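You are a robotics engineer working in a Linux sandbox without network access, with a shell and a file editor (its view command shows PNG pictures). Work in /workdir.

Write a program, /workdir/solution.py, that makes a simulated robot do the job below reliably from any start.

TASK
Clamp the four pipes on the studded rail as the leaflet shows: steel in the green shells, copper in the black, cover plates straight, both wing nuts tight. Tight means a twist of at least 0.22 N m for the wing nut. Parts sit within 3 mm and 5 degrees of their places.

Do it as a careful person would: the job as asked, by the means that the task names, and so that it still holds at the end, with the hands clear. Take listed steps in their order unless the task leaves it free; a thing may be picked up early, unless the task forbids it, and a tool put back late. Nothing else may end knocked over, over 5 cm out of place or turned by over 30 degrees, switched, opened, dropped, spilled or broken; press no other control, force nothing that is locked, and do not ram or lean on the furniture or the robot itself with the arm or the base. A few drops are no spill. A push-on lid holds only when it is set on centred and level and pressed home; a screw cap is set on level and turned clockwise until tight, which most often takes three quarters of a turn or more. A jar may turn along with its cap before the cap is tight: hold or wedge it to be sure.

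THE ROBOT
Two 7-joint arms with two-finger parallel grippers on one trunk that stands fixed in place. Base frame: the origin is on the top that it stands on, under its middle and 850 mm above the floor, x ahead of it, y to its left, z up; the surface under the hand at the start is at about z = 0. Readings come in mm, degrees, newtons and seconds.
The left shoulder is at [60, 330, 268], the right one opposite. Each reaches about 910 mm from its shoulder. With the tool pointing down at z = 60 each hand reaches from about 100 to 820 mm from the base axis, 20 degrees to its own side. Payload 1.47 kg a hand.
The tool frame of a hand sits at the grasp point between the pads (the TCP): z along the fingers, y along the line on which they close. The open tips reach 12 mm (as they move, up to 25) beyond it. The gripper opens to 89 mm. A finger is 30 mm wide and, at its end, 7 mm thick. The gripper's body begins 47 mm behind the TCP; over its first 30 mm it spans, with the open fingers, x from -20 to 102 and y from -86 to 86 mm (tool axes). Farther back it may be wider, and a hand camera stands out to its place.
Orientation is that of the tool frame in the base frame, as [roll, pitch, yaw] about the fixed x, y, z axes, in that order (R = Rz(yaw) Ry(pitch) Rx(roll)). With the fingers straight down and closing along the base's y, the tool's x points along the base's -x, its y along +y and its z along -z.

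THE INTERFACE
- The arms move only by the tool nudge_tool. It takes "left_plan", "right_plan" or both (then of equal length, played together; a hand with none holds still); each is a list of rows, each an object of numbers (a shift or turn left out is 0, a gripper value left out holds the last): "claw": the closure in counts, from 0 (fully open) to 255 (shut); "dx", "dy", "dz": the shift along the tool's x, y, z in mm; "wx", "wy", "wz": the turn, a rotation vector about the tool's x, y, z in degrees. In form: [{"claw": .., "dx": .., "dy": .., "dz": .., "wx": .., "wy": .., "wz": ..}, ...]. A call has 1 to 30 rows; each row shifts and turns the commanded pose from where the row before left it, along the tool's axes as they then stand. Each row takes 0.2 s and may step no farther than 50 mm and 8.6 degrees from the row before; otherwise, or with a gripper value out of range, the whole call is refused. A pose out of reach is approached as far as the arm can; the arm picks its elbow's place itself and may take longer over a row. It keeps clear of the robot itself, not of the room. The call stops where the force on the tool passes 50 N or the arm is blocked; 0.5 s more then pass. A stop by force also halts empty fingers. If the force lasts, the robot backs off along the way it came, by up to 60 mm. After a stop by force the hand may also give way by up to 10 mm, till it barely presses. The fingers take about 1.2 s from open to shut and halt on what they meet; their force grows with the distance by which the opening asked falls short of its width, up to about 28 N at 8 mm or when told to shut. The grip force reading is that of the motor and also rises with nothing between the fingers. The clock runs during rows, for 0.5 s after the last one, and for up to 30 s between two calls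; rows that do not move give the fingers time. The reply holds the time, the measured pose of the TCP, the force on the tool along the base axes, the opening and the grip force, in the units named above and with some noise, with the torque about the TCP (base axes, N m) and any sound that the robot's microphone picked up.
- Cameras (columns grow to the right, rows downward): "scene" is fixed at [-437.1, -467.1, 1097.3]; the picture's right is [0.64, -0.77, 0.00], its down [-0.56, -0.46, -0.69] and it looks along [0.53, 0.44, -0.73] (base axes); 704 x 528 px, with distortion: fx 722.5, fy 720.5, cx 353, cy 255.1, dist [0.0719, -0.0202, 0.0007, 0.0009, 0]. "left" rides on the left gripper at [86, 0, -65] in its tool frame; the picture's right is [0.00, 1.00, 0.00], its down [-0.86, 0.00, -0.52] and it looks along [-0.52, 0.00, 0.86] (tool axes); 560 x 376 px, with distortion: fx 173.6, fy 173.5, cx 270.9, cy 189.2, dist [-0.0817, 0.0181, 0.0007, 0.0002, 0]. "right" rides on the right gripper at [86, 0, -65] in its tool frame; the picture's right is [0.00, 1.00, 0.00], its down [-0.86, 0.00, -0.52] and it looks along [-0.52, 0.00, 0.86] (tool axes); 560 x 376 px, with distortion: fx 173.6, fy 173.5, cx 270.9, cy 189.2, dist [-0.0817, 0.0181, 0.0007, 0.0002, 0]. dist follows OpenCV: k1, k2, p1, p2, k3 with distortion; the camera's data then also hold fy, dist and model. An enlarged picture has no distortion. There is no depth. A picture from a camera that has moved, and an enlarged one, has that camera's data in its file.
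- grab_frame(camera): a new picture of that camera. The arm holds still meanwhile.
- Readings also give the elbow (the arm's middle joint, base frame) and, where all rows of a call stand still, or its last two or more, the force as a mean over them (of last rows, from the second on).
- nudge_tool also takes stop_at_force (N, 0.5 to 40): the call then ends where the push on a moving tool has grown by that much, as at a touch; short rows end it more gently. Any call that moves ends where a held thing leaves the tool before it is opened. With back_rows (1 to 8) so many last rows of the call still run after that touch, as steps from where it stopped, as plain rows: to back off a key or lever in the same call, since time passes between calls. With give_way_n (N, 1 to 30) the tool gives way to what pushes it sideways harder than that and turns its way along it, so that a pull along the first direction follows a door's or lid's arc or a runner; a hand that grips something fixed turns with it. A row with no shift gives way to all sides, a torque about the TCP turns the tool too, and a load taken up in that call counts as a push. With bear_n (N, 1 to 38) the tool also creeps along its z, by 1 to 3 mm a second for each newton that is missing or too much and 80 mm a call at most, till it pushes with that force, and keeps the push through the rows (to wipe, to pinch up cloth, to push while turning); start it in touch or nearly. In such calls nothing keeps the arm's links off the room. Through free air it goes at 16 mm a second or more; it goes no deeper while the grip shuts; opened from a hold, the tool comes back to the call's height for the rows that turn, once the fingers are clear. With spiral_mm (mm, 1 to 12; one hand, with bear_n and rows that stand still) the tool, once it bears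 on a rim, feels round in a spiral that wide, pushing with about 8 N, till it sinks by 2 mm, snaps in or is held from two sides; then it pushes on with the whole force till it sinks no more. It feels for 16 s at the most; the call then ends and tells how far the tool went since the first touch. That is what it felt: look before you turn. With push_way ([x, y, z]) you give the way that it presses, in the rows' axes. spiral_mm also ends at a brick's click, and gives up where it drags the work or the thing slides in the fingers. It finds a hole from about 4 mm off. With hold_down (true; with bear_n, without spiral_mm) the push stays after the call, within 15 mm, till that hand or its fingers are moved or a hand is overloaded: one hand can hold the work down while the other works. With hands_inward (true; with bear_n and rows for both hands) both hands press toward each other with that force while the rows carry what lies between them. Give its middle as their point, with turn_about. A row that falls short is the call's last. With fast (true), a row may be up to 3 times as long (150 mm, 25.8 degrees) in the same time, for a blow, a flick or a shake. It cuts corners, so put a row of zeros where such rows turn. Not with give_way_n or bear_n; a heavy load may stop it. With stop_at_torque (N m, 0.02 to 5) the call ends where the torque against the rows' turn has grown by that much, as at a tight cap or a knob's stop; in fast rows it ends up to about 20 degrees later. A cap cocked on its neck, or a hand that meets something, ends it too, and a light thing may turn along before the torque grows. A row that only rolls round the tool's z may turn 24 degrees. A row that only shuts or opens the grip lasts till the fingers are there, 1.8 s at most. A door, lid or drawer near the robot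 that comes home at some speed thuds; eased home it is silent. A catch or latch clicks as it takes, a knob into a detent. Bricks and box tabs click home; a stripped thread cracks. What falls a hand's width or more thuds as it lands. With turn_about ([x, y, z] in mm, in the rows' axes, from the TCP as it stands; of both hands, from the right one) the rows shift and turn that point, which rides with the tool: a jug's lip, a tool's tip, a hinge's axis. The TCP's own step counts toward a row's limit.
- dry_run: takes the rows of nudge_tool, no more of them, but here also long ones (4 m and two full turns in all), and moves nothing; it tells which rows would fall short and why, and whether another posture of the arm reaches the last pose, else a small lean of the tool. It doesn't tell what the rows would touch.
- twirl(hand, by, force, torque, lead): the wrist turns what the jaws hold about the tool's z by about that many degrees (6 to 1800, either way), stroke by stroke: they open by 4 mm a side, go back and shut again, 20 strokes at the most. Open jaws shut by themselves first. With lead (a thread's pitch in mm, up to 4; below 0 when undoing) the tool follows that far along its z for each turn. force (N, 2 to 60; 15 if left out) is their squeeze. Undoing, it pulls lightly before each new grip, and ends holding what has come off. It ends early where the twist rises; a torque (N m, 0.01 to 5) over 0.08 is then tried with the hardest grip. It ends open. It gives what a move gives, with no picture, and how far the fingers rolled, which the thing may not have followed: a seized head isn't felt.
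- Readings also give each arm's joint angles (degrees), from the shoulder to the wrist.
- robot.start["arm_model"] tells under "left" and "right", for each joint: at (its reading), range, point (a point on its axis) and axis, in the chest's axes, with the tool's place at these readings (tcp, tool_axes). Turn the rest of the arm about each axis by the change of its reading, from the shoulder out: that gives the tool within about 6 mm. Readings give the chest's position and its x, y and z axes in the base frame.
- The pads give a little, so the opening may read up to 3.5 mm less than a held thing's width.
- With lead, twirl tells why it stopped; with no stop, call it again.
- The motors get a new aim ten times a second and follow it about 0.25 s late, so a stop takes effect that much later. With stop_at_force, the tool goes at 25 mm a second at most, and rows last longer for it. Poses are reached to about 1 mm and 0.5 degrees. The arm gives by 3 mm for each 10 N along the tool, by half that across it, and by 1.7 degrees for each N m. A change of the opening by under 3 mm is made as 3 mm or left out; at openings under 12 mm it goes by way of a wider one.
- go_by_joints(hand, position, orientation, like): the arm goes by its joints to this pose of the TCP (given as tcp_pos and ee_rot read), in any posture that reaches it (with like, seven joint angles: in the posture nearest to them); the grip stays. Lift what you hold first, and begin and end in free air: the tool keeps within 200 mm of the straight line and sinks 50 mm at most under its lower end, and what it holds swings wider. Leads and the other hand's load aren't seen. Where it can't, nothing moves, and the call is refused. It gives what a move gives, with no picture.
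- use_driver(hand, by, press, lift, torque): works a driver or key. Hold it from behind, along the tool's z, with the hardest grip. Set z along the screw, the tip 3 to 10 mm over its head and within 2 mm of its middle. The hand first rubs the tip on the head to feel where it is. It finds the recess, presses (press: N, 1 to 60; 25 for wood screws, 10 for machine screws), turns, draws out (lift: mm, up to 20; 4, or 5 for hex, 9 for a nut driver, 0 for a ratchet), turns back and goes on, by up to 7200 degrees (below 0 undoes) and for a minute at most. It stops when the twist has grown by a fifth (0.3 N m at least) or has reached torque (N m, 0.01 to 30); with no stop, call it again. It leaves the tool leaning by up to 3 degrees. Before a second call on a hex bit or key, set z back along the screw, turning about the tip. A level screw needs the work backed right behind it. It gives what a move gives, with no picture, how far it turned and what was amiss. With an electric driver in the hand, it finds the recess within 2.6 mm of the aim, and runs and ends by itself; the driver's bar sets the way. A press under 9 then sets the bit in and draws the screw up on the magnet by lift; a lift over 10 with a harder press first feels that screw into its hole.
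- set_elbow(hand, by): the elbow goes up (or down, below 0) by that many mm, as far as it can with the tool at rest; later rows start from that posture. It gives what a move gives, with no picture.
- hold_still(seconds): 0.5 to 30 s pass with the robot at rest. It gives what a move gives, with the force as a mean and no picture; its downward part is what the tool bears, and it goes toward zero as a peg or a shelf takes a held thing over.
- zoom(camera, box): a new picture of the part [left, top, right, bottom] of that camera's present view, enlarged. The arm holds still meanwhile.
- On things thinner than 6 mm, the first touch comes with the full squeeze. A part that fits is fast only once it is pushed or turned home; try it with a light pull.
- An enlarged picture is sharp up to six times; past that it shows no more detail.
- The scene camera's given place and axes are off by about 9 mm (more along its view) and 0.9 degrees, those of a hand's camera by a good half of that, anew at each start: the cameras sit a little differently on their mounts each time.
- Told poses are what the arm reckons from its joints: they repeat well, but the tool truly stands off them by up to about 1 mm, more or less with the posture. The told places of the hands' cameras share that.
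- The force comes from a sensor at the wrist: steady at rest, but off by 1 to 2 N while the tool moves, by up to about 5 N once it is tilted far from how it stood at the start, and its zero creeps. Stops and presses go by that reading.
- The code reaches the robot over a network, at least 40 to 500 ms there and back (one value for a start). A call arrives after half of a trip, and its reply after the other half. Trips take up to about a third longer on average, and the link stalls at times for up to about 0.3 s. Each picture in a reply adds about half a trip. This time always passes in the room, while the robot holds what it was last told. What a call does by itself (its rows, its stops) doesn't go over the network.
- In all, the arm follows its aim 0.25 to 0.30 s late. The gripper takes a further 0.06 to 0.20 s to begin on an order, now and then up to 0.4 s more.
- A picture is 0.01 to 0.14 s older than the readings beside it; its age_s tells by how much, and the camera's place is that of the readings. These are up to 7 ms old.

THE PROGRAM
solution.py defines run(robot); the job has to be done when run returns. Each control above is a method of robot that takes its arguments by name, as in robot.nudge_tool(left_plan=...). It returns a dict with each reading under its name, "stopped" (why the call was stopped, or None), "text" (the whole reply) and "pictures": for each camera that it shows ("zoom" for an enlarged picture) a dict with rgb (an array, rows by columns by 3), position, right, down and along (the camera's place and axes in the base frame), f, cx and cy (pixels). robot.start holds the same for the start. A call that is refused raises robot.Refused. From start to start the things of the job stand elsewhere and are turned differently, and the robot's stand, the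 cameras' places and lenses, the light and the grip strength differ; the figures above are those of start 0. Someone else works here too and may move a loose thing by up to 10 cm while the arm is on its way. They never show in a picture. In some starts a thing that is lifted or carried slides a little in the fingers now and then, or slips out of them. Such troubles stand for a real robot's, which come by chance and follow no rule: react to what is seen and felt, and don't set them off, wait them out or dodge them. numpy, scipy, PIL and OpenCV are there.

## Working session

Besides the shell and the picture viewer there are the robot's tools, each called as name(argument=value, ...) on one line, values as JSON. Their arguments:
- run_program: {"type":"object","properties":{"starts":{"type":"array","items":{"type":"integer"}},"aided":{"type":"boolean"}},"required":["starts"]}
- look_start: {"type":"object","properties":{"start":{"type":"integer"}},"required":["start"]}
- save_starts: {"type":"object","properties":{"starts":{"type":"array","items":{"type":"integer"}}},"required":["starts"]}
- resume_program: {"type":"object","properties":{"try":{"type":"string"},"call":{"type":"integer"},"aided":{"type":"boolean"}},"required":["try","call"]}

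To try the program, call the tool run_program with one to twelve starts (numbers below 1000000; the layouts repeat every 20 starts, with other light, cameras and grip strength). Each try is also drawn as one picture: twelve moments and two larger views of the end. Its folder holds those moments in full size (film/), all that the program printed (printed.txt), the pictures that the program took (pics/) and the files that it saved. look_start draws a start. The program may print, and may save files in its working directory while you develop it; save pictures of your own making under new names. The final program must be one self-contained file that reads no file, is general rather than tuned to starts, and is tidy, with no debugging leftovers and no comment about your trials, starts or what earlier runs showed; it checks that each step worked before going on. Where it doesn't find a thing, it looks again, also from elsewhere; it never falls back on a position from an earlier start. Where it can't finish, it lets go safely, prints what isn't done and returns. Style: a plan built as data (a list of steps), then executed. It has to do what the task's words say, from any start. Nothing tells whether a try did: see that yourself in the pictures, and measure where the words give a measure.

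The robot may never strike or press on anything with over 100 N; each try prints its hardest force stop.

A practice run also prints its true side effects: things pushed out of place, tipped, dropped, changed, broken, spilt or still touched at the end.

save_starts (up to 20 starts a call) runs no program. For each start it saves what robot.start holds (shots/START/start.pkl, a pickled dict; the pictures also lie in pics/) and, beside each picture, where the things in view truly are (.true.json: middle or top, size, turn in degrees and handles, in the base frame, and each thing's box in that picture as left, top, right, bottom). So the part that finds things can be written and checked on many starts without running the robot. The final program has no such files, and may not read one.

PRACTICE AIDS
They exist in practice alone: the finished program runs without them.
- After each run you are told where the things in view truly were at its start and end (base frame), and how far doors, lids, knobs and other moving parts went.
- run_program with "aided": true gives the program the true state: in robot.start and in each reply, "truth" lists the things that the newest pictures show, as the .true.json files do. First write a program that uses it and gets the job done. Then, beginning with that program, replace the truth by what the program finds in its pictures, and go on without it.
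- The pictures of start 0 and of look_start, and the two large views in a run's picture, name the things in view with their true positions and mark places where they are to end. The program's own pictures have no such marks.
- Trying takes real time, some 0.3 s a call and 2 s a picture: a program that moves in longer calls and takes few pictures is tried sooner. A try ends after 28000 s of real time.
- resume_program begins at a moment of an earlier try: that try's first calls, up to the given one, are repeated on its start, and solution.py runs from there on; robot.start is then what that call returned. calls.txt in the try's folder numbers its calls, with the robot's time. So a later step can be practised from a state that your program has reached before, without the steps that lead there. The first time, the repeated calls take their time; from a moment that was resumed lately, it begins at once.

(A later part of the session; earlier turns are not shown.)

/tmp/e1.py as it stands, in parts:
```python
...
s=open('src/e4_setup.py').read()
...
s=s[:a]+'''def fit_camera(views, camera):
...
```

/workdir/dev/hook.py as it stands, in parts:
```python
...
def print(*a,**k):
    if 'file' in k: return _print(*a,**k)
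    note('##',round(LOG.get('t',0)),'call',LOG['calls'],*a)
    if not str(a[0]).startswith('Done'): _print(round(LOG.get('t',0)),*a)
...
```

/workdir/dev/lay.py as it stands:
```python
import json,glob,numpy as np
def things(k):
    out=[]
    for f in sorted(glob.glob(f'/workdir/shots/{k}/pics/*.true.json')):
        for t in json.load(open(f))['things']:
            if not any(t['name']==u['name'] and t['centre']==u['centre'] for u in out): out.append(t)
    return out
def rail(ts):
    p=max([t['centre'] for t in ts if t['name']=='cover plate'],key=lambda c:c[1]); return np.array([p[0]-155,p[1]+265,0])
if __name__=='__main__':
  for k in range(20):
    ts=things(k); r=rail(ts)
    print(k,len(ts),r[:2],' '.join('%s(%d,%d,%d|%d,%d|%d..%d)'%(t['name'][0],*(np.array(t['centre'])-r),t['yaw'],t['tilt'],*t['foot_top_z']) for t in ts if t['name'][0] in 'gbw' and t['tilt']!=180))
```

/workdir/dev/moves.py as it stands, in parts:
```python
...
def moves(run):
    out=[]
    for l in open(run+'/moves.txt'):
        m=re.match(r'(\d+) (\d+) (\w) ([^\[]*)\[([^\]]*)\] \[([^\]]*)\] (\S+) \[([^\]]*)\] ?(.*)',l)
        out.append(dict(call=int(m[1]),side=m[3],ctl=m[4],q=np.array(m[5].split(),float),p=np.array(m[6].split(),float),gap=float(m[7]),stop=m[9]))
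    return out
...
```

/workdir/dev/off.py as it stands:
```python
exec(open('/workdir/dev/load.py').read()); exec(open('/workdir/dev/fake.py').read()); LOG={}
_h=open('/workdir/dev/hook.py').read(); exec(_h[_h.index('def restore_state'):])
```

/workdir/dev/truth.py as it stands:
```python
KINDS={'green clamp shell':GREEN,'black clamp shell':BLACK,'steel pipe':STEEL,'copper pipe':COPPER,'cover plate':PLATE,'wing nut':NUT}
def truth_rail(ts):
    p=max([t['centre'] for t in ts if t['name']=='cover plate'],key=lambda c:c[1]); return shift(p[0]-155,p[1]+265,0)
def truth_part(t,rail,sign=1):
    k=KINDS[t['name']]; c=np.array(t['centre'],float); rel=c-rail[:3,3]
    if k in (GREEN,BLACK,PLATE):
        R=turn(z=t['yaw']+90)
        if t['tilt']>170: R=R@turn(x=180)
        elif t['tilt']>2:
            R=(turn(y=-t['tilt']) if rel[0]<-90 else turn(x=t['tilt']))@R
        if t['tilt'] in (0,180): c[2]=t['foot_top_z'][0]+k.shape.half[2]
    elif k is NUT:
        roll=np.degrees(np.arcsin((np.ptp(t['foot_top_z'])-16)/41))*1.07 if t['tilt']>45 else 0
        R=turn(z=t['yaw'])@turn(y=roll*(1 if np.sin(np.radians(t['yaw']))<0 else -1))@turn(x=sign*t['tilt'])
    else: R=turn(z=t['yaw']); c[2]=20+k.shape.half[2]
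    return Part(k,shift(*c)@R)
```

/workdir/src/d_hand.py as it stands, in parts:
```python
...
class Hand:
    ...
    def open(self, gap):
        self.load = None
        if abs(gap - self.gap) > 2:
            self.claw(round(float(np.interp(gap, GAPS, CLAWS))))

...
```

```bash
cd /workdir && cat dev/sl.sh; for r in 196 169 174; do echo "=== $r"; grep -n -B7 'wing nut slipped\|turned in the' runs/041_start$r/log.txt | cut -c1-230; done
```

```text
# sl.sh run from-regex [lines]
awk -v r="$2" '$0~r{p=1} p' /workdir/runs/$1/log.txt | grep -v "release at" | sed 's/identify \[.v\([0-9]*\)_\([a-z]\)[^]]*\] \[[^]]*\]/v\1\2/; s/stopped in row/row/; s/(.* hand): the force.*//; s/{.stop_at_force.: \(.\)}/f\1/; s/ T \[[^]]*\]//; s/  */ /g; s/\[ /[/g; s/\. / /g' | cut -c1-150 | head -${3:-40}
=== 196
230-  in hand 107 [-0.1  1.3 -0.9] [-0.3 -0.2  1.1] gap 10.0 err [0.7 0.2 1.7] (yaw -177.0 tilt 90)
231-  release at [  30.1 -385.1   20.7] [-0.4 -0.1 -0.2]
232-  identify ['v108_remeasure-l-wing'] [  31. -385.   20.] -> [  28.7 -385.2   20. ] yaw -178.0 up [0. 1. 0.] q 0.49 err [0.8 0.8 0. ] (yaw -178.0 tilt 90)
233- take 438 wing nut [  28.7 -385.2   20. ] right stage w 40.8 o 57 at [ 0.   3.7 -7. ] lean 45 -> 19 goal [  30.9 -384.9   24.9] tip 26
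234-  identify ['v109_remeasure-r-wing'] [  29. -385.   20.] -> [  27.7 -386.9   20. ] yaw -176.2 up [0. 1. 0.] q 0.69 err [-0.1 -1.  -0. ] (yaw -178.0 tilt 90)
235-  gap 24.1 force [-7.3  0.5 10.3] [ 1.4  0.   3.  -0.   0.1 -0. ]
236-  in hand 110 [-0.   1.2  0. ] [-0.3  0.1  0.3] gap 24.1 err [ -2.   -1.1 -12. ] (yaw -151.0 tilt 99)
237:## 967 call 451 wing nut tight on the left stud: the wing nut has turned in the fingers
--
274-    move 564 {'stop_at_force': 3} [  0.    0.3 -10.6] turn 0 gap 12 F [-0.2 -0.3  0.8] T [ 0.01 -0.04  0.  ] 2.4s stopped in row 6 (right hand): the force on the tool changed by as muc
275-  release at [  29.9 -385.    21.3] [-0.2 -0.3  0.8]
276-  identify ['v119_remeasure-r-wing'] [  31. -385.   20.] -> [  30.3 -391.5   20. ] yaw 50.1 up [0. 1. 0.] q 0.59 err [-1.6  0.5  0. ] (yaw 50.0 tilt 90)
277- take 568 wing nut [  30.3 -391.5   20. ] right stage w 40.8 o 57 at [ 0.   3.7 -7. ] lean 45 -> 19 goal [  30.9 -384.9   24.9] tip 26
278-  identify ['v120_remeasure-r-wing'] [  30. -391.   20.] -> [  29.7 -391.7   20. ] yaw 49.7 up [0. 1. 0.] q 0.70 err [-2.1  0.3  0. ] (yaw 50.0 tilt 90)
279-  gap 40.4 force [-0.2  0.   1.1] [-0.3  0.   0.2 -0.   0.  -0. ]
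280-  in hand 121 [ 0.1 -0.1 -0.2] [ 1.3  0.  -1.2] gap 40.4 err [-1.1  0.2  0. ] (yaw 50.0 tilt 90)
281:## 1274 call 578 wing nut tight on the right stud: the wing nut slipped out of the fingers
--
294-  in hand 130 [ 0.   0.7 -0.3] [-1.4  0.1 -0.2] gap 41.2 err [-0.1 -0.  -0.3] (yaw -39.0 tilt 89)
295-  release at [  29.9 -385.    20.6] [-0.5  0.4 -0.3]
296-  identify ['v131_remeasure-l-wing'] [  31. -385.   20.] -> [  32.2 -385.6   20. ] yaw -41.1 up [0. 1. 0.] q 0.76 err [0.4 1.4 0. ] (yaw -41.0 tilt 90)
297- take 616 wing nut [  32.2 -385.6   20. ] left stage w 40.8 o 57 at [ 0.  -7.3  4.5] lean 0 -> 64 goal [  30.8 -309.9   24.9] tip 26
298-  identify ['v132_remeasure-l-wing'] [  32. -386.   20.] -> [  32.7 -385.4   20. ] yaw -40.7 up [0. 1. 0.] q 0.75 err [0.8 1.6 0. ] (yaw -41.0 tilt 90)
299-  gap 40.4 force [-0.5  0.3  0.1] [ 0.   0.   0.1 -0.   0.   0. ]
300-  in hand 133 [-0.   1.7  0.1] [ 0.3  0.  -0.4] gap 40.4 err [ 0.7  0.7 -0. ] (yaw -41.0 tilt 90)
301:## 1376 call 626 wing nut tight on the right stud: the wing nut slipped out of the fingers
--
327-  in hand 147 [-0.1  1.5  0.1] [ 0.2  0.1 -0.6] gap 40.4 err [0.1 0.1 0. ] (yaw -105.0 tilt 26)
328-  release at [  29.9 -310.    25.9] [-0.5  0.6 -0.1]
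329-  identify ['v148_remeasure-l-wing'] [  31. -310.   25.] -> [  27.2 -310.9   22.5] yaw 72.7 up [0. 0. 1.] q 0.67 err [ 0.4 -0.9 -0.5] (yaw -107.0 tilt 0)
330- take 688 wing nut [  27.2 -310.9   22.5] right FINAL w 3.8 o 20 at [0.  0.  0.8] lean 0 -> 0 goal [  0.1 -62.5 196.3] tip 0
331-  identify ['v149_remeasure-r-wing'] [  27. -311.   22.] -> [  26.7 -311.    22.5] yaw 72.9 up [0. 0. 1.] q 0.77 err [-0.1 -1.  -0.5] (yaw -107.0 tilt 0)
332-  gap 4.0 force [-0.3 -0.1  0.4] [0.  0.  0.3 0.  0.2 0. ]
333-  in hand 150 [ 0.   2.1 -0.2] [0.1 0.1 0. ] gap 4.0 err [-0.3  0.  -0.6] (yaw -107.0 tilt 0)
334:## 1535 call 701 wing nut tight on the right stud: the wing nut slipped out of the fingers
=== 169
207-  identify ['v094_remeasure-r-wing'] [ -60. -205.   20.] -> [ -59.9 -204.9   20. ] yaw 45.8 up [0. 1. 0.] q 0.77 err [-0.4 -0.4  0. ] (yaw 47.0 tilt 90)
208- take 378 wing nut [  32.7 -244.6   20. ] right stage w 40.8 o 57 at [-0.  -7.3 11.5] lean 0 -> 64 goal [ -44.6 -325.1   24.9] tip 26
209-  identify ['v095_remeasure-r-wing'] [  33. -245.   20.] -> [  32.3 -245.8   20. ] yaw 18.0 up [-0.  1.  0.] q 0.65 err [-0.1  0.7  0. ] (yaw 18.0 tilt 90)
210-  gap 40.3 force [-0.3  0.   0.3] [ 0.   0.  -0.3 -0.   0.  -0. ]
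211-  in hand 96 [ 0.1  1.4 -0.3] [-0.2  0.  -0.2] gap 40.3 err [-0.9 -0.2 -0. ] (yaw 18.0 tilt 90)
212-REFUSED go_by_joints was refused: it found no way there; nothing moved {'hand': 'right', 'position': [668.4808837899169, -325.6604395535488, 749.8175363387979], 'orientation': [91.00109213001225, 84.26217911038896, 63.66744912
213-REFUSED go_by_joints was refused: it found no way there; nothing moved {'hand': 'right', 'position': [646.3351684070326, -206.11562891946593, 809.8053783837262], 'orientation': [-27.60072119328448, 69.52887650725869, -37.24897
214:## 623 call 397 wing nut tight on the left stud: the wing nut slipped out of the fingers
=== 174
206-  on rail v102_measuremounted-r-cover [ 0.3  0.2 -0.  -0.   0.  -0.2] q 0.49 err [ 0.2 -0.1  0.3] (yaw 90.0 tilt 0)
207-  rail ['v102_measuremounted-r-cover'] [235.3 250.4   0. ] -0.5 q 0.49
208-## 600 call 363 Done: cover plate on the right stud
209- take 363 wing nut [ 248.2 -314.9   20. ] right stage w 40.8 o 57 at [ 0.   3.7 -7. ] lean 45 -> 19 goal [ -30.7 -339.9   24.9] tip 26
210-  identify ['v103_remeasure-r-wing'] [ 248. -315.   20.] -> [ 247.5 -313.4   20. ] yaw -14.2 up [-0.  1.  0.] q 0.53 err [ 0.1 -0.1  0. ] (yaw -14.0 tilt 90)
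211-  gap 39.9 force [ 0.5 -0.2  2.2] [-0.3  0.   1.   0.  -0.3  0. ]
212-  in hand 104 [-0.2 -5.1  0.6] [-0.8 -0.1  0.1] gap 39.9 err [ 0.3 -0.2 -0. ] (yaw -15.0 tilt 90)
213:## 619 call 374 wing nut tight on the left stud: the wing nut slipped out of the fingers
```

```bash
cd /workdir && grep -n -B8 'did not get hold\|no free way' runs/041_start163/log.txt | cut -c1-230
```

```text
71-  release at [-23.3  -0.  134.2] [ 0.1 -1.3  2.8]
72-  on rail v048_measuremounted-l-steel [ 0.  -0.4  0.   0.  -0.   0.1] q 1.61 err [-0.2 -1.2  0.1] (yaw -90.0 tilt 1)
73-  rail ['v048_measuremounted-l-steel'] [235.3 149.3   0. ] -0.1 q 0.39
74-## 244 call 145 Done: near steel pipe
75- take 145 green shell [ -45.  -390.7   21. ] left FINAL w 30.0 o 46 at [-0.   0.   0.2] lean 0 -> 0 goal [ -0.1  62.5 143.1] tip 180
76-  identify ['v049_remeasure-l-green'] [ -45. -391.   21.] -> [ -44.5 -390.3   21. ] yaw 0.0 up [-0.  0. -1.] q 0.95 err [-0.1 -0.5  0. ] (yaw -90.0 tilt 180)
77-  gap 29.9 force [ 0.2 -0.2  0.4] [-0.3  0.  -0.6  0.  -0.1  0. ]
78-  in hand 50 [-0.  -0.2 -0. ] [ 0.3  0.1 -0.7] gap 29.9 err [-0.1 -0.4  0. ] (yaw -90.0 tilt 180)
79:## 258 call 153 green shell, grooves down, on the left stud: the left arm finds no free way
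--
99-    move 194 {'bear_n': 4} [-0.5  0.  -4.2] turn 0 gap 30 F [-0.5  0.3  3.1] T [0.04 0.06 0.  ] 2.1s 
100-  release at [  0.6 -62.5 143. ] [-0.5  0.3  3.1]
101-  on rail v060_measuremounted-l-green [ 0.4 -0.2 -0.  -0.  -0.  -0.1] q 0.70 err [ 0.5 -0.4  0.1] (yaw -90.0 tilt 180)
102-  rail ['v060_measuremounted-l-green'] [235.3 150.   -0. ] 0.2 q 0.40
103-## 341 call 197 Done: green shell, grooves down, on the right stud
104- take 197 black shell [ 251.2 -267.8   19.2] right FINAL w 30.0 o 38 at [-10.   0.  -2.] lean 0 -> 0 goal [ -0.1  62.5 159.2] tip 0
105-  identify ['v061_remeasure-r-black'] [ 251. -268.   19.] -> [ 251.  -268.6   19.2] yaw 77.3 up [0. 0. 1.] q 0.69 err [-0.6 -0.7  0.2] (yaw -13.0 tilt 0)
106-    move 202 {'stop_at_force': 5} [ -0.3  -0.2 -18.4] turn 0 gap 37 F [-1.6 -0.5  0.7] T [ 0.02 -0.13 -0.07] 2.0s stopped in row 7 (right hand): the force on the tool changed by as muc
107:## 354 call 203 black shell, grooves up, on the left stud: the fingers did not get hold of the black shell
108- take 203 black shell [ 251.  -268.6   19.2] right FINAL w 30.0 o 38 at [-10.   0.  -2.] lean 0 -> 0 goal [ -0.1  62.5 159.2] tip 0
109-  identify ['v062_remeasure-r-black'] [ 251. -269.   19.] -> [ 252.2 -266.8   19.2] yaw 77.2 up [ 0. -0.  1.] q 0.74 err [0.6 1.1 0.2] (yaw -13.0 tilt 0)
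110-    move 208 {'stop_at_force': 5} [  0.4   0.4 -16. ] turn 0 gap 37 F [-0.1  0.1 -0.3] T [ 0.   -0.03 -0.01] 1.9s stopped in row 6 (right hand): the force on the tool changed by as muc
111:## 367 call 209 black shell, grooves up, on the left stud: the fingers did not get hold of the black shell
112- take 209 black shell [ 252.2 -266.8   19.2] right FINAL w 30.0 o 38 at [-0.1  0.   0.5] lean 15 -> 15 goal [ -0.1  62.5 159.2] tip 0
113-  identify ['v063_remeasure-r-black'] [ 252. -267.   19.] -> [ 251.8 -267.3   19.2] yaw 77.2 up [ 0. -0.  1.] q 0.73 err [0.2 0.6 0.2] (yaw -13.0 tilt 0)
114-    move 213 {'stop_at_force': 5} [  1.4   5.7 -21. ] turn 0 gap 37 F [-0.4  0.2  0.1] T [ 0.   -0.03  0.  ] 2.2s stopped in row 8 (right hand): the force on the tool changed by as muc
115:## 376 call 214 black shell, grooves up, on the left stud: the fingers did not get hold of the black shell
116- take 214 black shell [ 251.8 -267.3   19.2] right FINAL w 30.0 o 38 at [-0.1  0.   0.5] lean 15 -> 15 goal [ -0.1  62.5 159.2] tip 0
117-  identify ['v064_remeasure-r-black'] [ 252. -267.   19.] -> [ 251.7 -268.2   19.2] yaw 77.3 up [0. 0. 1.] q 0.67 err [ 0.1 -0.3  0.2] (yaw -13.0 tilt 0)
118-    move 218 {'stop_at_force': 5} [  1.5   6.8 -26.9] turn -0 gap 37 F [-0.1  0.2  0.1] T [-0.02  0.04  0.01] 2.6s stopped in row 8 (right hand): the force on the tool changed by as muc
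119:## 387 call 219 black shell, grooves up, on the left stud: the fingers did not get hold of the black shell
```

```bash
cd /workdir && awk '$1>=197 && $1<=228' runs/041_start163/moves.txt | cut -c1-260; sed -n 119,128p runs/041_start163/log.txt | cut -c1-200; cat dev/near.py | head -40
```

```text
198 346 l go_by [ 52. -34. -49.  98. -25. 104.  -2.] [402.6 477.2 434.3] 37.4 [ 0.  -0.4  0.2] -0.03 
199 348 r go_by [ 37.  10. -11. 126.   3.  44. -54.] [ 483.2 -127.8  106.8] 37.4 [-0.5 -0.3 -0.7] -0.01 
201 351 r nudge stop_a [ 36.  14. -10. 128.   4.  38. -55.] [ 483.2 -128.3   72.2] 37.4 [ 0.2  0.  -0.3] 0.0 
202 353 r nudge stop_a [ 36.  16. -10. 129.   5.  35. -55.] [ 482.9 -128.5   53.8] 37.4 [-1.6 -0.5  0.7] -0.07 stopped in row 7 (right hand): the force on the tool changed by as much as was asked; the commanded pose now lies on the row's line, as far along as 
203 354 r nudge [ 35.  10. -10. 126.   3.  44. -54.] [ 484.1 -128.1  107.6] 37.4 [-0.1 -0.2 -0.6] -0.01 
204 360 r go_by [ 32.   3. -13. 133.   6.  46. 136.] [ 458.5 -183.9  113.4] 37.4 [ 0.1  0.1 -0.2] 0.0 
205 361 r go_by [ 29.  10.  -4. 127.   1.  44. 128.] [ 483.7 -127.7  107.2] 37.4 [ 0.   0.1 -0.1] -0.01 
207 364 r nudge stop_a [ 29.  14.  -3. 128.   1.  38. 127.] [ 484.5 -126.8   71.9] 37.4 [ 0.1 -0.2 -0.1] -0.01 
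208 366 r nudge stop_a [ 29.  16.  -3. 128.   2.  36. 127.] [ 484.9 -126.4   55.9] 37.4 [-0.1  0.1 -0.3] -0.01 stopped in row 6 (right hand): the force on the tool changed by as much as was asked; the commanded pose now lies on the row's line, as far along as 
209 367 r nudge [ 29.  10.  -4. 127.   1.  44. 128.] [ 484.  -126.3  106.9] 37.4 [ 0.1  0.2 -0.3] -0.01 
210 369 r go_by [ 22.   5.  -2. 136.  24.  33. 104.] [ 481.9 -139.9  106.6] 37.4 [0.1 0.  0.1] 0.0 
212 372 r nudge stop_a [ 23.  10.  -0. 135.  27.  28. 102.] [ 483.3 -131.1   72.2] 37.4 [ 0.  -0.2  0. ] 0.0 
213 374 r nudge stop_a [ 23.  14.   1. 135.  29.  25. 100.] [ 484.7 -125.4   51.2] 37.4 [-0.4  0.2  0.1] 0.0 stopped in row 8 (right hand): the force on the tool changed by as much as was asked; the commanded pose now lies on the row's line, as far along as t
214 376 r nudge [ 22.   5.  -2. 136.  24.  33. 104.] [ 480.4 -141.   106. ] 37.4 [ 0.3 -0.2 -0.2] 0.0 
215 380 r go_by [ 13.   5.   8. 136.  22.  33. -74.] [ 481.3 -140.   106.5] 37.4 [ 0.2 -0.1 -0.3] 0.0 
217 383 r nudge stop_a [ 17.  10.   5. 136.  25.  28. -76.] [ 483.  -131.5   72. ] 37.4 [0.3 0.  0. ] 0.01 
218 386 r nudge stop_a [ 17.  15.   6. 135.  27.  23. -78.] [ 484.5 -124.7   45.1] 37.4 [-0.1  0.2  0.1] 0.01 stopped in row 8 (right hand): the force on the tool changed by as much as was asked; the commanded pose now lies on the row's line, as far along as t
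219 387 r nudge [ 16.   5.   5. 136.  23.  33. -76.] [ 481.6 -141.5  106.5] 37.4 [ 0.2  0.  -0.1] 0.0 
220 389 r nudge [ 16.   5.   5. 136.  23.  33. -76.] [ 481.3 -141.7  106.2] 45.7 [ 0.1  0.  -0.1] 0.0 
221 391 r go_by [  10.    4.    4.  141.   54.   33. -109.] [ 476.7 -163.6   99.2] 45.7 [-0.2  0.1  0.1] -0.03 
223 394 r nudge stop_a [  11.   10.    7.  139.   60.   29. -113.] [ 480.2 -146.    68.9] 45.7 [-0.2  0.   0.4] -0.02 
224 396 r nudge stop_a [  12.   15.    9.  136.   65.   25. -117.] [ 483.8 -131.1   43.1] 45.7 [-0.6 -0.1  0.4] -0.04 
225 397 r nudge [  12.   15.    9.  137.   65.   25. -117.] [ 483.7 -131.3   43. ] 29.9 [-0.5 -0.2  0.5] -0.04 
227 399 r nudge [  12.    8.    7.  138.   56.   30. -108.] [ 482.8 -131.5   87.4] 29.9 [-0.1  0.1 -0.2] -0.01 
228 401 r go_by [  12.    5.    6.  138.   53.   32. -104.] [ 483.1 -131.7  107.8] 29.9 [ 0.  -0.2 -0.2] 0.0 
## 387 call 219 black shell, grooves up, on the left stud: the fingers did not get hold of the black shell
 take 219 black shell [ 251.7 -268.2   19.2] right FINAL w 30.0 o 46 at [-1.2  0.   2.1] lean 30 -> 30 goal [ -0.1  62.5 159.2] tip 0
  identify ['v065_remeasure-r-black'] [ 252. -268.   19.] -> [ 251.9 -268.3   19.3] yaw 77.2 up [ 0. -0.  1.] q 0.67 err [ 0.3 -0.4  0.3] (yaw -13.0 tilt 0)
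  gap 29.9 force [-0.5 -0.2  0.5] [-0.5  0.   0.   0.  -0.2  0. ]
  in hand 66 [-0.  -0.3 -0.3] [-0.2  0.   0.5] gap 29.9 err [-0.4 -0.5  0.3] (yaw -12.0 tilt 0)
  in hand 67 [ 0.1 -0.1 -0.2] [-0.1 -0.   0.6] gap 29.9 err [ 1.1  0.2 -1.3] (yaw 90.0 tilt 0)
    move 234 {'bear_n': 4} [  0.6   0.3 -22.4] turn 0 gap 30 F [ 0.  -0.3 -0.5] T [ 0.07 -0.09 -0.04] 3.3s 
    move 235 {'bear_n': 4} [ -0.2   0.  -25.8] turn -0 gap 30 F [0.1 0.5 4.1] T [ 0.01 -0.02 -0.02] 5.1s 
  release at [  0.6  62.9 159.1] [0.1 0.5 4.1]
  on rail v068_measuremounted-r-black [-0.3  0.1 -0.   0.   0.   0.2] q 0.64 err [1.2 0.7 0.2] (yaw 90.0 tilt 0)
exec(open('/workdir/dev/off.py').read())
import re
def near(run,call,n=3):
    st=max((f for f in glob.glob(run+'/s*_choose.pkl') if int(f.split('/')[-1][1:4])<=call)); cell=offline(st,int(run.split('start')[-1])%20)
    l=[l for l in open(run+'/moves.txt') if int(l.split()[0])==call][0]; m=re.findall(r'\[([^]]*)\]',l); q=np.array(m[0].split(),float); p=np.array(m[1].split(),float); gap=float(l.split(']')[2].split()[0])
    h=cell.hands[l.split()[2]=='l']; T=h.chain.tool(q); body=gripper_balls(gap); c,r=h.balls(q[None],body); c=c[0]+p-T[:3,3]
    print(run[-8:],call,'tcp',p-cell.board[:3,3],'x',T[:3,0],'y',T[:3,1],'z',T[:3,2],'gap',gap,'q',q)
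    out=[]
    for P,half in cell.solids():
        d=distance_to_boxes(c,[(P,half)])-r; d[:7]=99; i=d.argmin(); out.append((d[i],i,P[:3,3]-cell.board[:3,3],half))
    for d,i,P,half in sorted(out,key=lambda e:e[0])[:n]: print('   %.1f'%d,'arm %d'%i if i<25 else body[i-25].round(),'at',(c[i]-cell.board[:3,3]).round(),'solid',P.round(),half.round())
if __name__=='__main__':
    for a in sys.argv[1:]: r,c=a.split(':'); near('/workdir/runs/'+r,int(c),4)
```

```bash
cd /workdir && python3 dev/near.py 041_start163:202 041_start163:208 041_start163:213 041_start163:218 041_start163:224 2>&1 | cut -c1-200; cat dev/load.py | head -50
```

```text
start163 202 tcp [ 248.5  -278.37   53.8 ] x [0.22 0.98 0.01] y [ 0.98 -0.22  0.  ] z [ 0.  0. -1.] gap 37.4 q [ 36.  16. -10. 129.   5.  35. -55.]
   3.0 [  0.  45. -39.  20.] at [ 292. -288.   93.] solid [382.   1.  51.] [ 68. 900.  50.]
   4.7 [-16.  19.  24.   0.] at [ 263. -297.   30.] solid [ 251. -268.   19.] [34. 15.  7.]
   17.5 [-16. -25.  24.   0.] at [ 221. -288.   30.] solid [90. -4.  6.] [195. 421.   6.]
   26.0 arm 22 at [ 248. -280.  331.] solid [177.   0. 201.] [151. 212.   8.]
start163 208 tcp [ 250.5  -276.27   55.9 ] x [-0.22 -0.98 -0.01] y [-0.98  0.22  0.  ] z [-0.    0.01 -1.  ] gap 37.4 q [ 29.  16.  -3. 128.   2.  36. 127.]
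   0.7 [  0. -45. -39.  20.] at [ 294. -286.   95.] solid [382.   1.  51.] [ 68. 900.  50.]
   5.8 [16. 19. 24.  0.] at [ 229. -287.   32.] solid [ 251. -269.   19.] [34. 15.  7.]
   19.6 [ 16. -25.  24.   0.] at [ 272. -297.   32.] solid [90. -4.  6.] [195. 421.   6.]
   24.2 arm 22 at [ 251. -278.  333.] solid [177.   0. 201.] [151. 212.   8.]
start163 213 tcp [ 250.3  -275.27   51.2 ] x [-0.2  -0.95 -0.26] y [-0.98  0.2   0.  ] z [ 0.05  0.25 -0.97] gap 37.4 q [ 23.  14.   1. 135.  29.  25. 100.]
   2.9 [  0. -45. -39.  20.] at [ 292. -294.   89.] solid [382.   1.  51.] [ 68. 900.  50.]
   3.5 [16. 19. 24.  0.] at [ 230. -280.   24.] solid [ 252. -267.   19.] [34. 15.  7.]
   11.9 [ 16. -25.  24.   0.] at [ 273. -289.   24.] solid [90. -4.  6.] [195. 421.   6.]
   23.9 [ 16. -25.  24.   0.] at [ 273. -289.   24.] solid [ 266. -150.  -50.] [1500. 2000.   50.]
start163 218 tcp [ 250.1  -274.57   45.1 ] x [0.23 0.94 0.26] y [ 0.97 -0.24  0.01] z [ 0.07  0.25 -0.97] gap 37.4 q [ 17.  15.   6. 135.  27.  23. -78.]
   3.3 [ 16. -19.  24.   0.] at [ 237. -250.   26.] solid [ 252. -267.   19.] [34. 15.  7.]
   4.1 [  0.  45. -39.  20.] at [ 291. -295.   83.] solid [382.   1.  51.] [ 68. 900.  50.]
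   5.6 [-16. -25.  24.   0.] at [ 224. -277.   18.] solid [90. -4.  6.] [195. 421.   6.]
   17.6 [-16. -25.  24.   0.] at [ 224. -277.   18.] solid [ 266. -150.  -50.] [1500. 2000.   50.]
start163 224 tcp [ 249.4  -280.97   43.1 ] x [0.17 0.84 0.51] y [ 0.98 -0.21  0.02] z [ 0.12  0.49 -0.86] gap 45.7 q [  12.   15.    9.  136.   65.   25. -117.]
   2.6 [  0.  49. -40.  20.] at [ 292. -311.   78.] solid [382.   1.  51.] [ 68. 900.  50.]
   2.8 [-16. -29.  23.   0.] at [ 221. -276.   15.] solid [90. -4.  6.] [195. 421.   6.]
   6.8 [-13. -26.  20.   3.] at [ 224. -276.   19.] solid [ 252. -268.   19.] [34. 15.  7.]
   14.8 [-16. -29.  23.   0.] at [ 221. -276.   15.] solid [ 266. -150.  -50.] [1500. 2000.   50.]
import sys,glob,pickle,time,json,os
os.environ['OMP_NUM_THREADS']=os.environ['OPENBLAS_NUM_THREADS']='1'
sys.path.insert(0,'/workdir/dev')
for f in sorted(glob.glob('/workdir/src/*.py')): exec(compile(open(f).read(),f,'exec'))
np.set_printoptions(precision=2,suppress=True,linewidth=170); cv2.setNumThreads(1)
exec(open('/workdir/dev/truth.py').read())
import lay
BYNAME={k.name:k for k in KINDS.values()}
class FakeCell(Cell):
    def __init__(s,d):
        s.rail,s.board,s.hands,s.d=d['rail'],d.get('board',d['rail']),[],d
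        s.parts=[Part(BYNAME[n],P,pl) for n,P,pl in d['parts']]
    def robot_solids(s): return s.d.get('robot',[])
class FakeHand: pass
def loadview(f):
    d=pickle.load(open(f,'rb')); h=FakeHand(); h.side,h.camera,h.pose,h.gap,h.cell=d['side'],d['camera'],d['tool'],d['gap'],FakeCell(d)
    h.load,h.load_pose=(Part(BYNAME[d['load'][0]],np.eye(4)),d['load'][1]) if d.get('load') else (None,None)
    v=View(dict(rgb=cv2.imdecode(np.frombuffer(d['png'],np.uint8),1),f=d['f'],cx=d['cx'],cy=d['cy']),h); v.d=d; v.cell=h.cell; v.x=d['extra']; v.name=f.split('/')[-1][:-4]; v.file=f
    return v
def views(run,pat): return [loadview(f) for f in sorted(glob.glob(run+'/v*'+pat+'*.pkl'))]
def truths(run):
    k=int(run.rstrip('/').split('start')[-1])%20; ts=lay.things(k); rail=truth_rail(ts); return rail,[truth_part(t,rail) for t in ts]
def montage(ims,cols,scale=1,f='/workdir/v/a.png',names=None):
    ims=[cv2.resize(np.ascontiguousarray(i),None,fx=scale,fy=scale,interpolation=cv2.INTER_AREA) for i in ims]
    h=max(i.shape[0] for i in ims); w=max(i.shape[1] for i in ims); rows=(len(ims)+cols-1)//cols
    m=np.zeros((h*rows,w*cols,3),np.uint8)
    for k,i in enumerate(ims):
        if i.ndim==2: i=np.dstack([i]*3)
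        i=np.ascontiguousarray(i.astype(np.uint8))
        if names: cv2.putText(i,names[k],(3,11),0,.4,(255,0,0),1)
        m[k//cols*h:k//cols*h+i.shape[0],k%cols*w:k%cols*w+i.shape[1]]=i
    cv2.imwrite(f,m[...,::-1])
def overlay(v,items,k=1,colour=(255,0,255),im=None):
    im=cv2.resize(v.rgb,None,fx=k,fy=k,interpolation=cv2.INTER_CUBIC) if im is None else im
    for it in items:
        o=it if isinstance(it,Outline) else Outline(v,it[0],inverse(v.camera)@it[1],v.fingers())
        for p,r in zip(o.pixels,o.rim):
            p=(p+.5)*k-.5
            if 0<=p[0]<im.shape[1]-1 and 0<=p[1]<im.shape[0]-1: cv2.circle(im,(int(round(p[0])),int(round(p[1]))),1,colour if r else (0,255,255),-1)
    return im
```

```bash
cd /workdir && cat > dev/carries.py <<'E'
import sys,glob,re,numpy as np
rows=[]
for run in sorted(sum((glob.glob(f'/workdir/runs/{p}') for p in sys.argv[1:]),[])):
    M=[]
    for l in open(run+'/moves.txt'):
        m=re.findall(r'\[([^]]*)\]',l); w=l.split()
        M.append((int(w[0]),int(w[1]),w[2],w[3],np.array(m[0].split(),float),np.array(m[1].split(),float),float(l.split(']')[2].split()[0]),l))
    takes=[(int(l.split()[1]),l) for l in open(run+'/log.txt') if l.startswith(' take')]
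    for (c,l),(c2,_) in zip(takes,takes[1:]+[(9999,'')]):
        side='r' if ' right ' in l else 'l'
        ms=[m for m in M if c<m[0]<=c2 and m[2]==side]
        i0=next((i for i in range(2,len(ms)) if ms[i][6]<ms[i-1][6]-5 and 'stop_a' in ms[i-1][7]),None)
        if i0 is None: continue
        i1=next((i for i in range(i0+1,len(ms)) if abs(ms[i][6]-ms[i-1][6])>5 or 'stop_a' in ms[i][7] or 'bear' in ms[i][7]),len(ms)-1)
        seg=ms[i0:i1+1]
        P=np.array([m[5] for m in seg]); Q=np.array([m[4] for m in seg])
        rows.append((P[:,2].max(),P[:,0].min(),P[:,0].max(),np.abs(P[:,1]).max(),np.abs(np.diff(Q,axis=0))[:,:6].max(1).sum(),np.abs(np.diff(Q,axis=0))[:,6].sum(),seg[-1][1]-seg[0][1],'left the tool' in seg[-1][7],run[-12:],c,l.split('[')[0][9:]+('FINAL' if 'FINAL' in l else '')))
z=np.array([r[0] for r in rows]); t=np.array([r[6] for r in rows]); s=np.array([r[7] for r in rows])
print(len(rows),'carries; z>300:',(z>300).sum(),'z>400:',(z>400).sum(),'z>500:',(z>500).sum(),'slips',s.sum())
for lo,hi in((0,8),(8,10),(10,13),(13,17),(17,99)): k=(t>=lo)&(t<hi); print('time',lo,hi,k.sum(),'slips',s[k].sum())
for r in sorted(rows,key=lambda r:-r[0])[:25]: print('z %.0f x %.0f..%.0f |y| %.0f joints %.0f roll %.0f t %d'%r[:7],*r[7:])
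E
python3 dev/carries.py '041_*' '040_*'
```

```text
477 carries; z>300: 213 z>400: 81 z>500: 14 slips 6
time 0 8 44 slips 6
time 8 10 133 slips 0
time 10 13 202 slips 0
time 13 17 72 slips 0
time 17 99 26 slips 0
z 810 x 321..669 |y| 350 joints 255 roll 142 t 19 False 041_start169 378  wing nut 
z 772 x 265..586 |y| 298 joints 263 roll 204 t 19 False 041_start163 361  wing nut 
z 672 x 260..595 |y| 419 joints 244 roll 81 t 17 False 040_start159 109  steel pipe FINAL
z 670 x 258..596 |y| 416 joints 246 roll 82 t 20 False 040_start141 135  steel pipe FINAL
z 630 x 267..668 |y| 320 joints 241 roll 148 t 21 False 041_start172 324  wing nut 
z 570 x 258..582 |y| 465 joints 241 roll 80 t 18 False 040_start156 96 steel pipe FINAL
z 570 x 193..573 |y| 268 joints 206 roll 153 t 18 False 041_start163 386  wing nut 
z 568 x 259..584 |y| 468 joints 241 roll 80 t 15 False 040_start151 111  steel pipe FINAL
z 568 x 259..583 |y| 467 joints 240 roll 80 t 15 False 041_start176 110  steel pipe FINAL
z 559 x 259..593 |y| 470 joints 246 roll 75 t 19 False 041_start196 108  steel pipe FINAL
z 553 x 242..451 |y| 705 joints 208 roll 175 t 19 False 041_start196 204  copper pipe 
z 536 x 242..480 |y| 728 joints 253 roll 193 t 23 False 041_start196 253  copper pipe 
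z 534 x 258..599 |y| 492 joints 204 roll 86 t 15 False 041_start164 111  steel pipe FINAL
z 523 x 222..608 |y| 231 joints 212 roll 233 t 18 False 041_start169 348  wing nut 
z 496 x 259..556 |y| 246 joints 262 roll 174 t 19 False 041_start196 720  wing nut 
z 488 x 90..324 |y| 205 joints 375 roll 222 t 34 False 040_start151 364  wing nut 
z 487 x 274..622 |y| 139 joints 294 roll 156 t 21 False 041_start166 435  wing nut 
z 486 x 275..622 |y| 139 joints 291 roll 156 t 24 False 040_start146 434  wing nut 
z 485 x 261..574 |y| 233 joints 237 roll 277 t 21 False 040_start159 384  wing nut 
z 476 x 260..656 |y| 411 joints 283 roll 111 t 15 False 041_start178 463  wing nut 
z 459 x 254..575 |y| 563 joints 172 roll 34 t 12 False 041_start176 454  copper pipe FINAL
z 458 x 259..593 |y| 534 joints 204 roll 80 t 15 False 041_start163 103  steel pipe FINAL
z 449 x 202..572 |y| 236 joints 272 roll 394 t 28 False 041_start196 544  wing nut 
z 445 x 235..474 |y| 173 joints 95 roll 193 t 15 False 040_start159 363  cover plate FINAL
z 444 x 298..378 |y| 504 joints 147 roll 139 t 11 False 041_start176 235  copper pipe 
```

```bash
cd /workdir && cat src/e1_view.py src/e2_fit.py
```

```text
# ---------------------------------------------------------------- pictures

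BINS = 8                # the directions into which edges are sorted


def blur(image, sigma):
    return cv2.GaussianBlur(image, (0, 0), sigma)


def sample(image, pixels):
    flat = pixels.reshape(1, -1, 2) if pixels.ndim == 2 else pixels
    values = cv2.remap(image, flat.astype(np.float32), None, cv2.INTER_LINEAR, borderMode=cv2.BORDER_REPLICATE)
    return values[0] if pixels.ndim == 2 else values


class View:
    """An enlarged picture from a hand's camera."""

    def __init__(self, picture, hand):
        self.hand, self.tool, self.gap = hand, hand.pose, hand.gap
        self.rgb, self.focal, self.centre = picture['rgb'], picture['f'], np.array([picture['cx'], picture['cy']])
        self.size = np.array(self.rgb.shape[1::-1])
        self.smooth = blur(self.rgb.astype(np.float32), 1.0)
        self.tone = np.log(self.smooth + 30)
        self.cache = {}
        self.robot = self.fingers() + hand.cell.robot_solids()

    @property
    def camera(self):
        return self.tool @ self.hand.camera

    def pixels(self, points):
        """Where points of the camera's frame show."""
        return points[..., :2] / np.maximum(points[..., 2:], 1.0) * self.focal + self.centre

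    def where(self, points):
        """Where points of the base frame show."""
        return self.pixels(apply(inverse(self.camera), points))

    def shows(self, pixels, border=2):
        return ((pixels > border) & (pixels < self.size - 1 - border)).all(-1)

    def point(self, pixel, height):
        """The point at this height that shows at a pixel."""
        ray = self.camera[:3, :3] @ np.r_[(pixel - self.centre) / self.focal, 1]
        return self.camera[:3, 3] + ray * (height - self.camera[2, 3]) / ray[2]

    def scale(self, point):
        """Pixels for each mm at a point of the base frame."""
        return self.focal / max(apply(inverse(self.camera), point)[2], 1.0)

    def likeness(self, colour):
        """How much each pixel looks like a colour, from 0 to 1."""
        if colour not in self.cache:
            self.cache[colour] = colour_likeness(self.smooth, colour)
        return self.cache[colour]

    def edges(self):
        """For each direction, how clearly a sharp edge runs across it at each pixel, from 0 to 1."""
        if 'edges' not in self.cache:
            across, down = (cv2.Sobel(self.tone, cv2.CV_32F, *order) / 8 for order in ((1, 0), (0, 1)))
            xx, xy, yy = (blur((a * b).sum(2), 0.7) for a, b in ((across, across), (across, down), (down, down)))
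            grain = np.sqrt(np.percentile(xx + yy, 30))
            maps = []
            for heading in np.arange(BINS) * np.pi / BINS:
                c, s = np.cos(heading), np.sin(heading)
                power = np.maximum(xx * c * c + 2 * xy * c * s + yy * s * s, 0).astype(np.float32)
                ridge = np.maximum(np.sqrt(power) - 0.8 * blur(np.sqrt(power), 3.5) - grain, 0)
                maps.append(np.minimum(ridge / 0.025, 1) * (power / (xx + yy + 1e-9)) ** 2)
            self.cache['edges'] = np.array(maps, np.float32)
        return self.cache['edges']

    def fingers(self):
        """The fingers as solids."""
        y, z = self.gap / 2, finger_reach(self.gap)
        pieces = [((-16.5, y, -40), (16.5, y + 7, z)), ((-7, y, -40), (7, y + 14, z - 8)), ((-20, y - 2, -60), (22, y + 30, z - 36))]
        return [box(np.multiply(low, (1, side, 1)), np.multiply(high, (1, side, 1)), self.tool) for low, high in pieces for side in (1, -1)]


def colour_likeness(rgb, colour):
    red, green, blue = np.moveaxis(rgb, -1, 0) + 8
    light = rgb.mean(-1) + 8
    warmth = (red - blue) / (red + blue)
    if colour == 'green':
        likeness = ((green - np.maximum(red, blue)) / green - 0.06) / 0.12
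    elif colour == 'black':
        likeness = np.minimum((0.75 - light / np.percentile(light, 70)) / 0.2, (0.24 - np.abs(warmth)) / 0.08)
        likeness = np.minimum(likeness, 1 - colour_likeness(rgb, 'green'))
    elif colour == 'brass':
        likeness = np.minimum((warmth - 0.1) / 0.1, (green / red - 0.6) / 0.1)
    elif colour == 'copper':
        likeness = np.minimum((warmth - 0.1) / 0.1, (0.75 - green / red) / 0.1)
    elif colour == 'wood':
        likeness = (warmth - 0.15) / 0.15
    else:
        likeness = np.minimum((0.22 - np.abs(warmth)) / 0.1, 1 - colour_likeness(rgb, 'green'))
    return np.clip(likeness, 0, 1).astype(np.float32)


def hidden_by(solids, eye, points):
    """Which points one of the solids hides from the eye."""
    hidden = np.zeros(len(points), bool)
    for pose, half in solids:
        back = inverse(pose)
        start = apply(back, eye)
        ways = apply(back, points) - start + 1e-9
        first, second = (-half - start) / ways, (half - start) / ways
        enter, leave = np.minimum(first, second).max(1), np.maximum(first, second).min(1)
        hidden |= (enter < leave) & (leave > 0) & (enter < 1 - 1.5 / np.linalg.norm(ways, axis=1))
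    return hidden


def in_the_way(views, solids, point, radius):
    """The solids that may hide something within a radius of a point."""
    return [(pose, half) for pose, half in solids
            if any(hidden_by([(pose, half + radius)], view.camera[:3, 3], point[None])[0] for view in views)]


def snap(hand, points, margin):
    """A view that holds these points of the base frame, with a margin round them."""
    lens = hand.cell.robot.start['pictures'][hand.side]
    size = np.array(lens['rgb'].shape[1::-1], float)
    local = apply(inverse(hand.pose @ hand.camera), np.reshape(points, (-1, 3)))
    local = (local[:, None] + margin * np.array([(1, 0, 0), (-1, 0, 0), (0, 1, 0), (0, -1, 0)])).reshape(-1, 3)
    local[:, :2] = np.clip(local[:, :2] / np.maximum(local[:, 2:], 1), -1.7, 1.7)
    local[:, 2] = 1
    matrix = np.array([[lens['f'], 0, lens['cx']], [0, lens['fy'], lens['cy']], [0, 0, 1]])
    raw = cv2.projectPoints(local, np.zeros(3), np.zeros(3), matrix, np.array(lens['dist'], float))[0][:, 0]
    half = size / 2 * np.clip((np.ptp(raw, axis=0) / size).max(), 1 / 6, 0.9)
    middle = np.clip((raw.min(0) + raw.max(0)) / 2, half, size - half)
    frame = np.round(np.r_[middle - half, middle + half]).astype(int).tolist()
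    return View(hand.cell.call('zoom', camera=hand.side, box=frame)['pictures']['zoom'], hand)


def sight_poses(hand, point, distance, slants, unlike, solids):
    """Tool poses from which the camera sees a point freely, with their costs, the nearest first."""
    options = []
    for yaw, bearing, slant in itertools.product(range(0, 360, 30), (0, 45, -45, 90, -90), slants):
        way = apply(turn(z=yaw + bearing) @ turn(y=-slant), UP)
        tool = turn(z=yaw) @ DOWN
        tool[:3, 3] = point + distance * way - apply(tool, hand.camera[:3, 3])
        if unlike is None or angle(way, unlike - point) > 28:
            options.append((sum(apart(hand.pose, tool)) + 3 * (slant - slants[0]) ** 2 / 10 + abs(bearing), tool, way))
    costs, tools, ways = map(np.array, zip(*options))
    reaches = np.arange(45, distance, 15.0)
    hidden = np.maximum(30 * (1 - reaches / distance) - distance_to_boxes(point + reaches[:, None] * ways[:, None], solids), 0).max(1)
    costs += 30 * hidden
    free = finger_room(solids, tools, [hand.gap]) > 25
    return [(costs[i], tools[i]) for i in np.argsort(costs) if free[i]]


def go_to_see(cell, point, distance, slants, unlike=None, without=None):
    """Takes a camera to a clear sight of a point, from another side than `unlike`; returns its hand, or None."""
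    for hand in cell.hands[::-1] if point[1] > 300 else cell.hands:
        for _, tool in sight_poses(hand, point, distance, slants, unlike, cell.solids(without))[:25]:
            if postures := hand.postures([tool], hand.body(), margin=24):
                with contextlib.suppress(Trouble):
                    hand.travel([tool], postures[0][1])
                    return hand
    return None

# ---------------------------------------------------------------- fitting shapes to pictures

class Outline:
    """The edges of a shape that show in a view, when it has a pose (local) in the camera's frame."""

    def __init__(self, view, shape, local, solids=(), every=1):
        rays = unit(inverse(local)[:3, 3] - shape.points)
        first, second = (rays * shape.first).sum(1), (rays * shape.second).sum(1)
        chosen = np.flatnonzero((first * second < 0) | (shape.sharp & (first > 0) & (second > 0)))[::every]
        points, rays, ways = shape.points[chosen], rays[chosen], shape.ways[chosen]
        bulge, outward = unit(shape.first[chosen] + shape.second[chosen]), np.cross(ways, rays)
        weights = np.linalg.norm(outward, axis=1) * shape.spacing * every
        outward = unit(outward) * np.where((outward * bulge).sum(1) < 0, -1, 1)[:, None]
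        march = rays[:, None] * np.geomspace(0.7, 2 * shape.half.max(), 14)[:, None]
        rim = (first * second < 0)[chosen] & ~shape.holds((points + 0.8 * outward)[:, None] - march).any(1)
        seen = apply(local, points)
        pixels = view.pixels(seen)
        along, out = (view.pixels(apply(local, points + 0.2 * way)) - pixels for way in (ways, outward))
        normals = unit(along[:, ::-1] * (1, -1))
        normals *= np.where((normals * out).sum(1) < 0, -1, 1)[:, None]
        keep = ~shape.holds((points + 0.5 * bulge)[:, None] + march).any(1)
        self.length = weights[keep].sum()
        if solids:
            keep &= view.shows(pixels) & ~hidden_by(solids, view.camera[:3, 3], apply(view.camera, seen))
        self.view, self.points, self.pixels, self.normals = view, points[keep], pixels[keep], normals[keep]
        self.rim, self.weights, self.scales = rim[keep], weights[keep], view.focal / np.maximum(seen[keep, 2], 1)
        self.bins = np.round(np.arctan2(*self.normals.T[::-1]) * BINS / np.pi).astype(int) % BINS

    def contrast(self, colour, pixels, steps):
        """The likeness to a colour a step inside and a step outside the edge."""
        likeness = self.view.likeness(colour)
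        return sample(likeness, pixels - steps), sample(likeness, pixels + steps)

    def matches(self, colour, reach):
        """For each point, the pixel within reach that is likeliest its edge, and how much that counts."""
        span = np.maximum(reach * self.scales, 2.0)
        steps = span[:, None] * np.linspace(-1, 1, int(np.clip(4 * span.max(), 9, 61)) | 1)
        line = self.pixels[:, None] + steps[..., None] * self.normals[:, None]
        across, along = self.normals[:, None], self.normals[:, None, ::-1] * (1, -1)
        slope = sum(sample(self.view.tone, line + 0.7 * across + k * along) - sample(self.view.tone, line - 0.7 * across + k * along)
                    for k in (-1.5, 0, 1.5))
        strength = np.linalg.norm(slope, axis=2) / 4.2
        merit = np.sqrt(np.minimum(strength, 0.15)) * np.exp(-0.7 * (steps / span[:, None]) ** 2)
        if colour:
            inner, outer = self.contrast(colour, line, across * np.maximum(0.8 * self.scales, 2)[:, None, None])
            merit *= np.where(self.rim[:, None], 0.4 + 0.3 * inner + np.maximum(inner - outer, 0), 1)
        peaks = (strength[:, 1:-1] > strength[:, :-2]) & (strength[:, 1:-1] >= strength[:, 2:])
        rows, best = np.arange(len(steps)), np.argmax(merit[:, 1:-1] * peaks, 1) + 1
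        before, peak, after = (strength[rows, best + k] for k in (-1, 0, 1))
        fine = np.clip(0.5 * (before - after) / np.minimum(before - 2 * peak + after, -1e-9), -0.5, 0.5)
        offsets = steps[rows, best] + fine * (steps[:, 1] - steps[:, 0])
        weights = self.weights * peaks.any(1) * np.clip((peak - 0.008) / 0.04, 0, 1)
        return self.pixels + offsets[:, None] * self.normals, weights

    def evidence(self, colour):
        """How many mm of edge speak for the shape being there, less those that speak against it."""
        if not len(self.points):
            return 0.0
        steps = np.maximum(0.6 * self.scales, 1.0)[:, None, None] * np.linspace(-1, 1, 5)[:, None]
        line = np.clip(np.round(self.pixels[:, None] + steps * self.normals[:, None]), 0, self.view.size - 1).astype(int)
        merit = self.view.edges()[self.bins[:, None], line[..., 1], line[..., 0]].max(1) - 0.35
        if colour:
            inner, outer = self.contrast(colour, self.pixels, self.normals * np.maximum(1.2 * self.scales, 2)[:, None])
            merit += self.rim * (inner - 0.4 * outer - 0.6)
        return float(merit @ self.weights)


def adjust(sights, spread, reaches):
    """The parameters with which the shapes fit their views best.

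    A sight is (view, shape, colour, solids, place); place turns the parameters into the shape's
    pose in the camera's frame. The spread tells how far from zero each parameter is likely to be.
    """
    spread = np.array(spread, float)
    values = np.zeros(len(spread))
    for reach in reaches:
        slopes, misfits, weights = [], [], []
        for view, shape, colour, solids, place in sights:
            outline = Outline(view, shape, place(values), solids, every=1 + (reach > 2))
            if not len(outline.points):
                continue
            targets, weight = outline.matches(colour, reach)
            trials = np.array([place(values + step) for step in np.vstack([0 * values, 0.01 * np.diag(spread)])])
            across = ((view.pixels(apply(trials, outline.points)) - targets) * outline.normals).sum(2) / outline.scales
            slopes.append((across[1:] - across[0]).T / 0.01)
            misfits.append(across[0])
            weights.append(weight)
        if not slopes:
            break
        slopes, misfits, weights = np.vstack(slopes), np.concatenate(misfits), np.concatenate(weights)
        step, tolerance = np.zeros(len(spread)), max(reach / 3.5, 0.25)
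        for _ in range(6):
            trust = weights / (1 + ((misfits + slopes @ step) / tolerance) ** 2) / tolerance ** 2 / 10
            step = -np.linalg.solve((slopes.T * trust) @ slopes + np.eye(len(spread)), (slopes.T * trust) @ misfits + values / spread)
        values = values + step * spread
    return values


def nudged(pose, six, axes=np.eye(4)):
    """A pose shifted along, and turned about its own middle round, the given axes."""
    frame = axes.copy()
    frame[:3, 3] = pose[:3, 3]
    return frame @ twist(six) @ inverse(frame) @ pose


def refine(views, shape, colour, pose, spread, reaches, solids=(), axes=np.eye(4)):
    """The pose near the given one that fits the views best."""
    sights = [(view, shape, colour, [*solids, *view.fingers()], lambda six, back=inverse(view.camera): back @ nudged(pose, six, axes))
              for view in views]
    return nudged(pose, adjust(sights, spread, reaches), axes)


def judge(views, shape, colour, pose, solids=()):
    """The evidence for a pose, for each mm of edge that ought to show, and in all."""
    outlines = [Outline(view, shape, inverse(view.camera) @ pose, [*solids, *view.fingers()]) for view in views]
    evidence = sum(outline.evidence(colour) for outline in outlines)
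    return evidence / (sum(max(outline.weights.sum(), 0.5 * outline.length) for outline in outlines) + 1), evidence


class Scanner:
    """A coarse map of a view, for sliding outlines over it."""

    def __init__(self, view, colour, scale, cell):
        self.view, self.shrink, self.cell = view, min(1.0, 1 / (scale * cell)), max(cell, 1 / scale)
        wide = np.ones((int(1.2 * cell * scale) * 2 + 1,) * 2, np.uint8)
        maps = [blur(cv2.dilate(edges, wide), 0.7 * cell * scale) - 0.4 for edges in view.edges()]
        maps += [view.likeness(colour) - 0.7, 0.1 - 0.4 * view.likeness(colour)] if colour else [0 * maps[0]] * 2
        self.maps = np.array([cv2.resize(layer, None, fx=self.shrink, fy=self.shrink, interpolation=cv2.INTER_AREA) for layer in maps])
        self.windows = {}

    def slide(self, outline, radius):
        """The best merit of an outline within a radius (mm) of where it is, and the shift in pixels that has it."""
        reach = int(radius / self.cell) + 1
        if reach not in self.windows:
            padded = np.pad(self.maps, [(0, 0)] + [(2 * reach + 1,) * 2] * 2, constant_values=-0.03)
            self.windows[reach] = np.lib.stride_tricks.sliding_window_view(padded, (2 * reach + 1,) * 2, (1, 2))
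        windows, rim = self.windows[reach], outline.rim
        steps = outline.normals[rim] * 1.8 * self.cell * outline.scales[rim, None]
        pixels = np.vstack([outline.pixels, outline.pixels[rim] - steps, outline.pixels[rim] + steps])
        layers = np.r_[outline.bins, np.repeat([BINS, BINS + 1], rim.sum())]
        weights = np.r_[outline.weights, outline.weights[rim], outline.weights[rim]].astype(np.float32)
        cells = np.clip(np.round((pixels + 0.5) * self.shrink - 0.5).astype(int) + reach + 1, 0, np.array(windows.shape[2:0:-1]) - 1)
        merits = np.tensordot(weights, windows[layers, cells[:, 1], cells[:, 0]], 1)
        row, column = np.unravel_index(np.argmax(merits), merits.shape)
        return float(merits[row, column]), np.array([column - reach, row - reach]) / self.shrink

    def place(self, shape, pose, radius, every=3):
        """The best merit of a shape when it is slid level from a pose, and the pose that has it."""
        view = self.view
        merit, pixels = self.slide(Outline(view, shape, inverse(view.camera) @ pose, every=every), radius)
        return merit, shift(*view.point(view.where(pose[:3, 3]) + pixels, pose[2, 3]) - pose[:3, 3]) @ pose
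```

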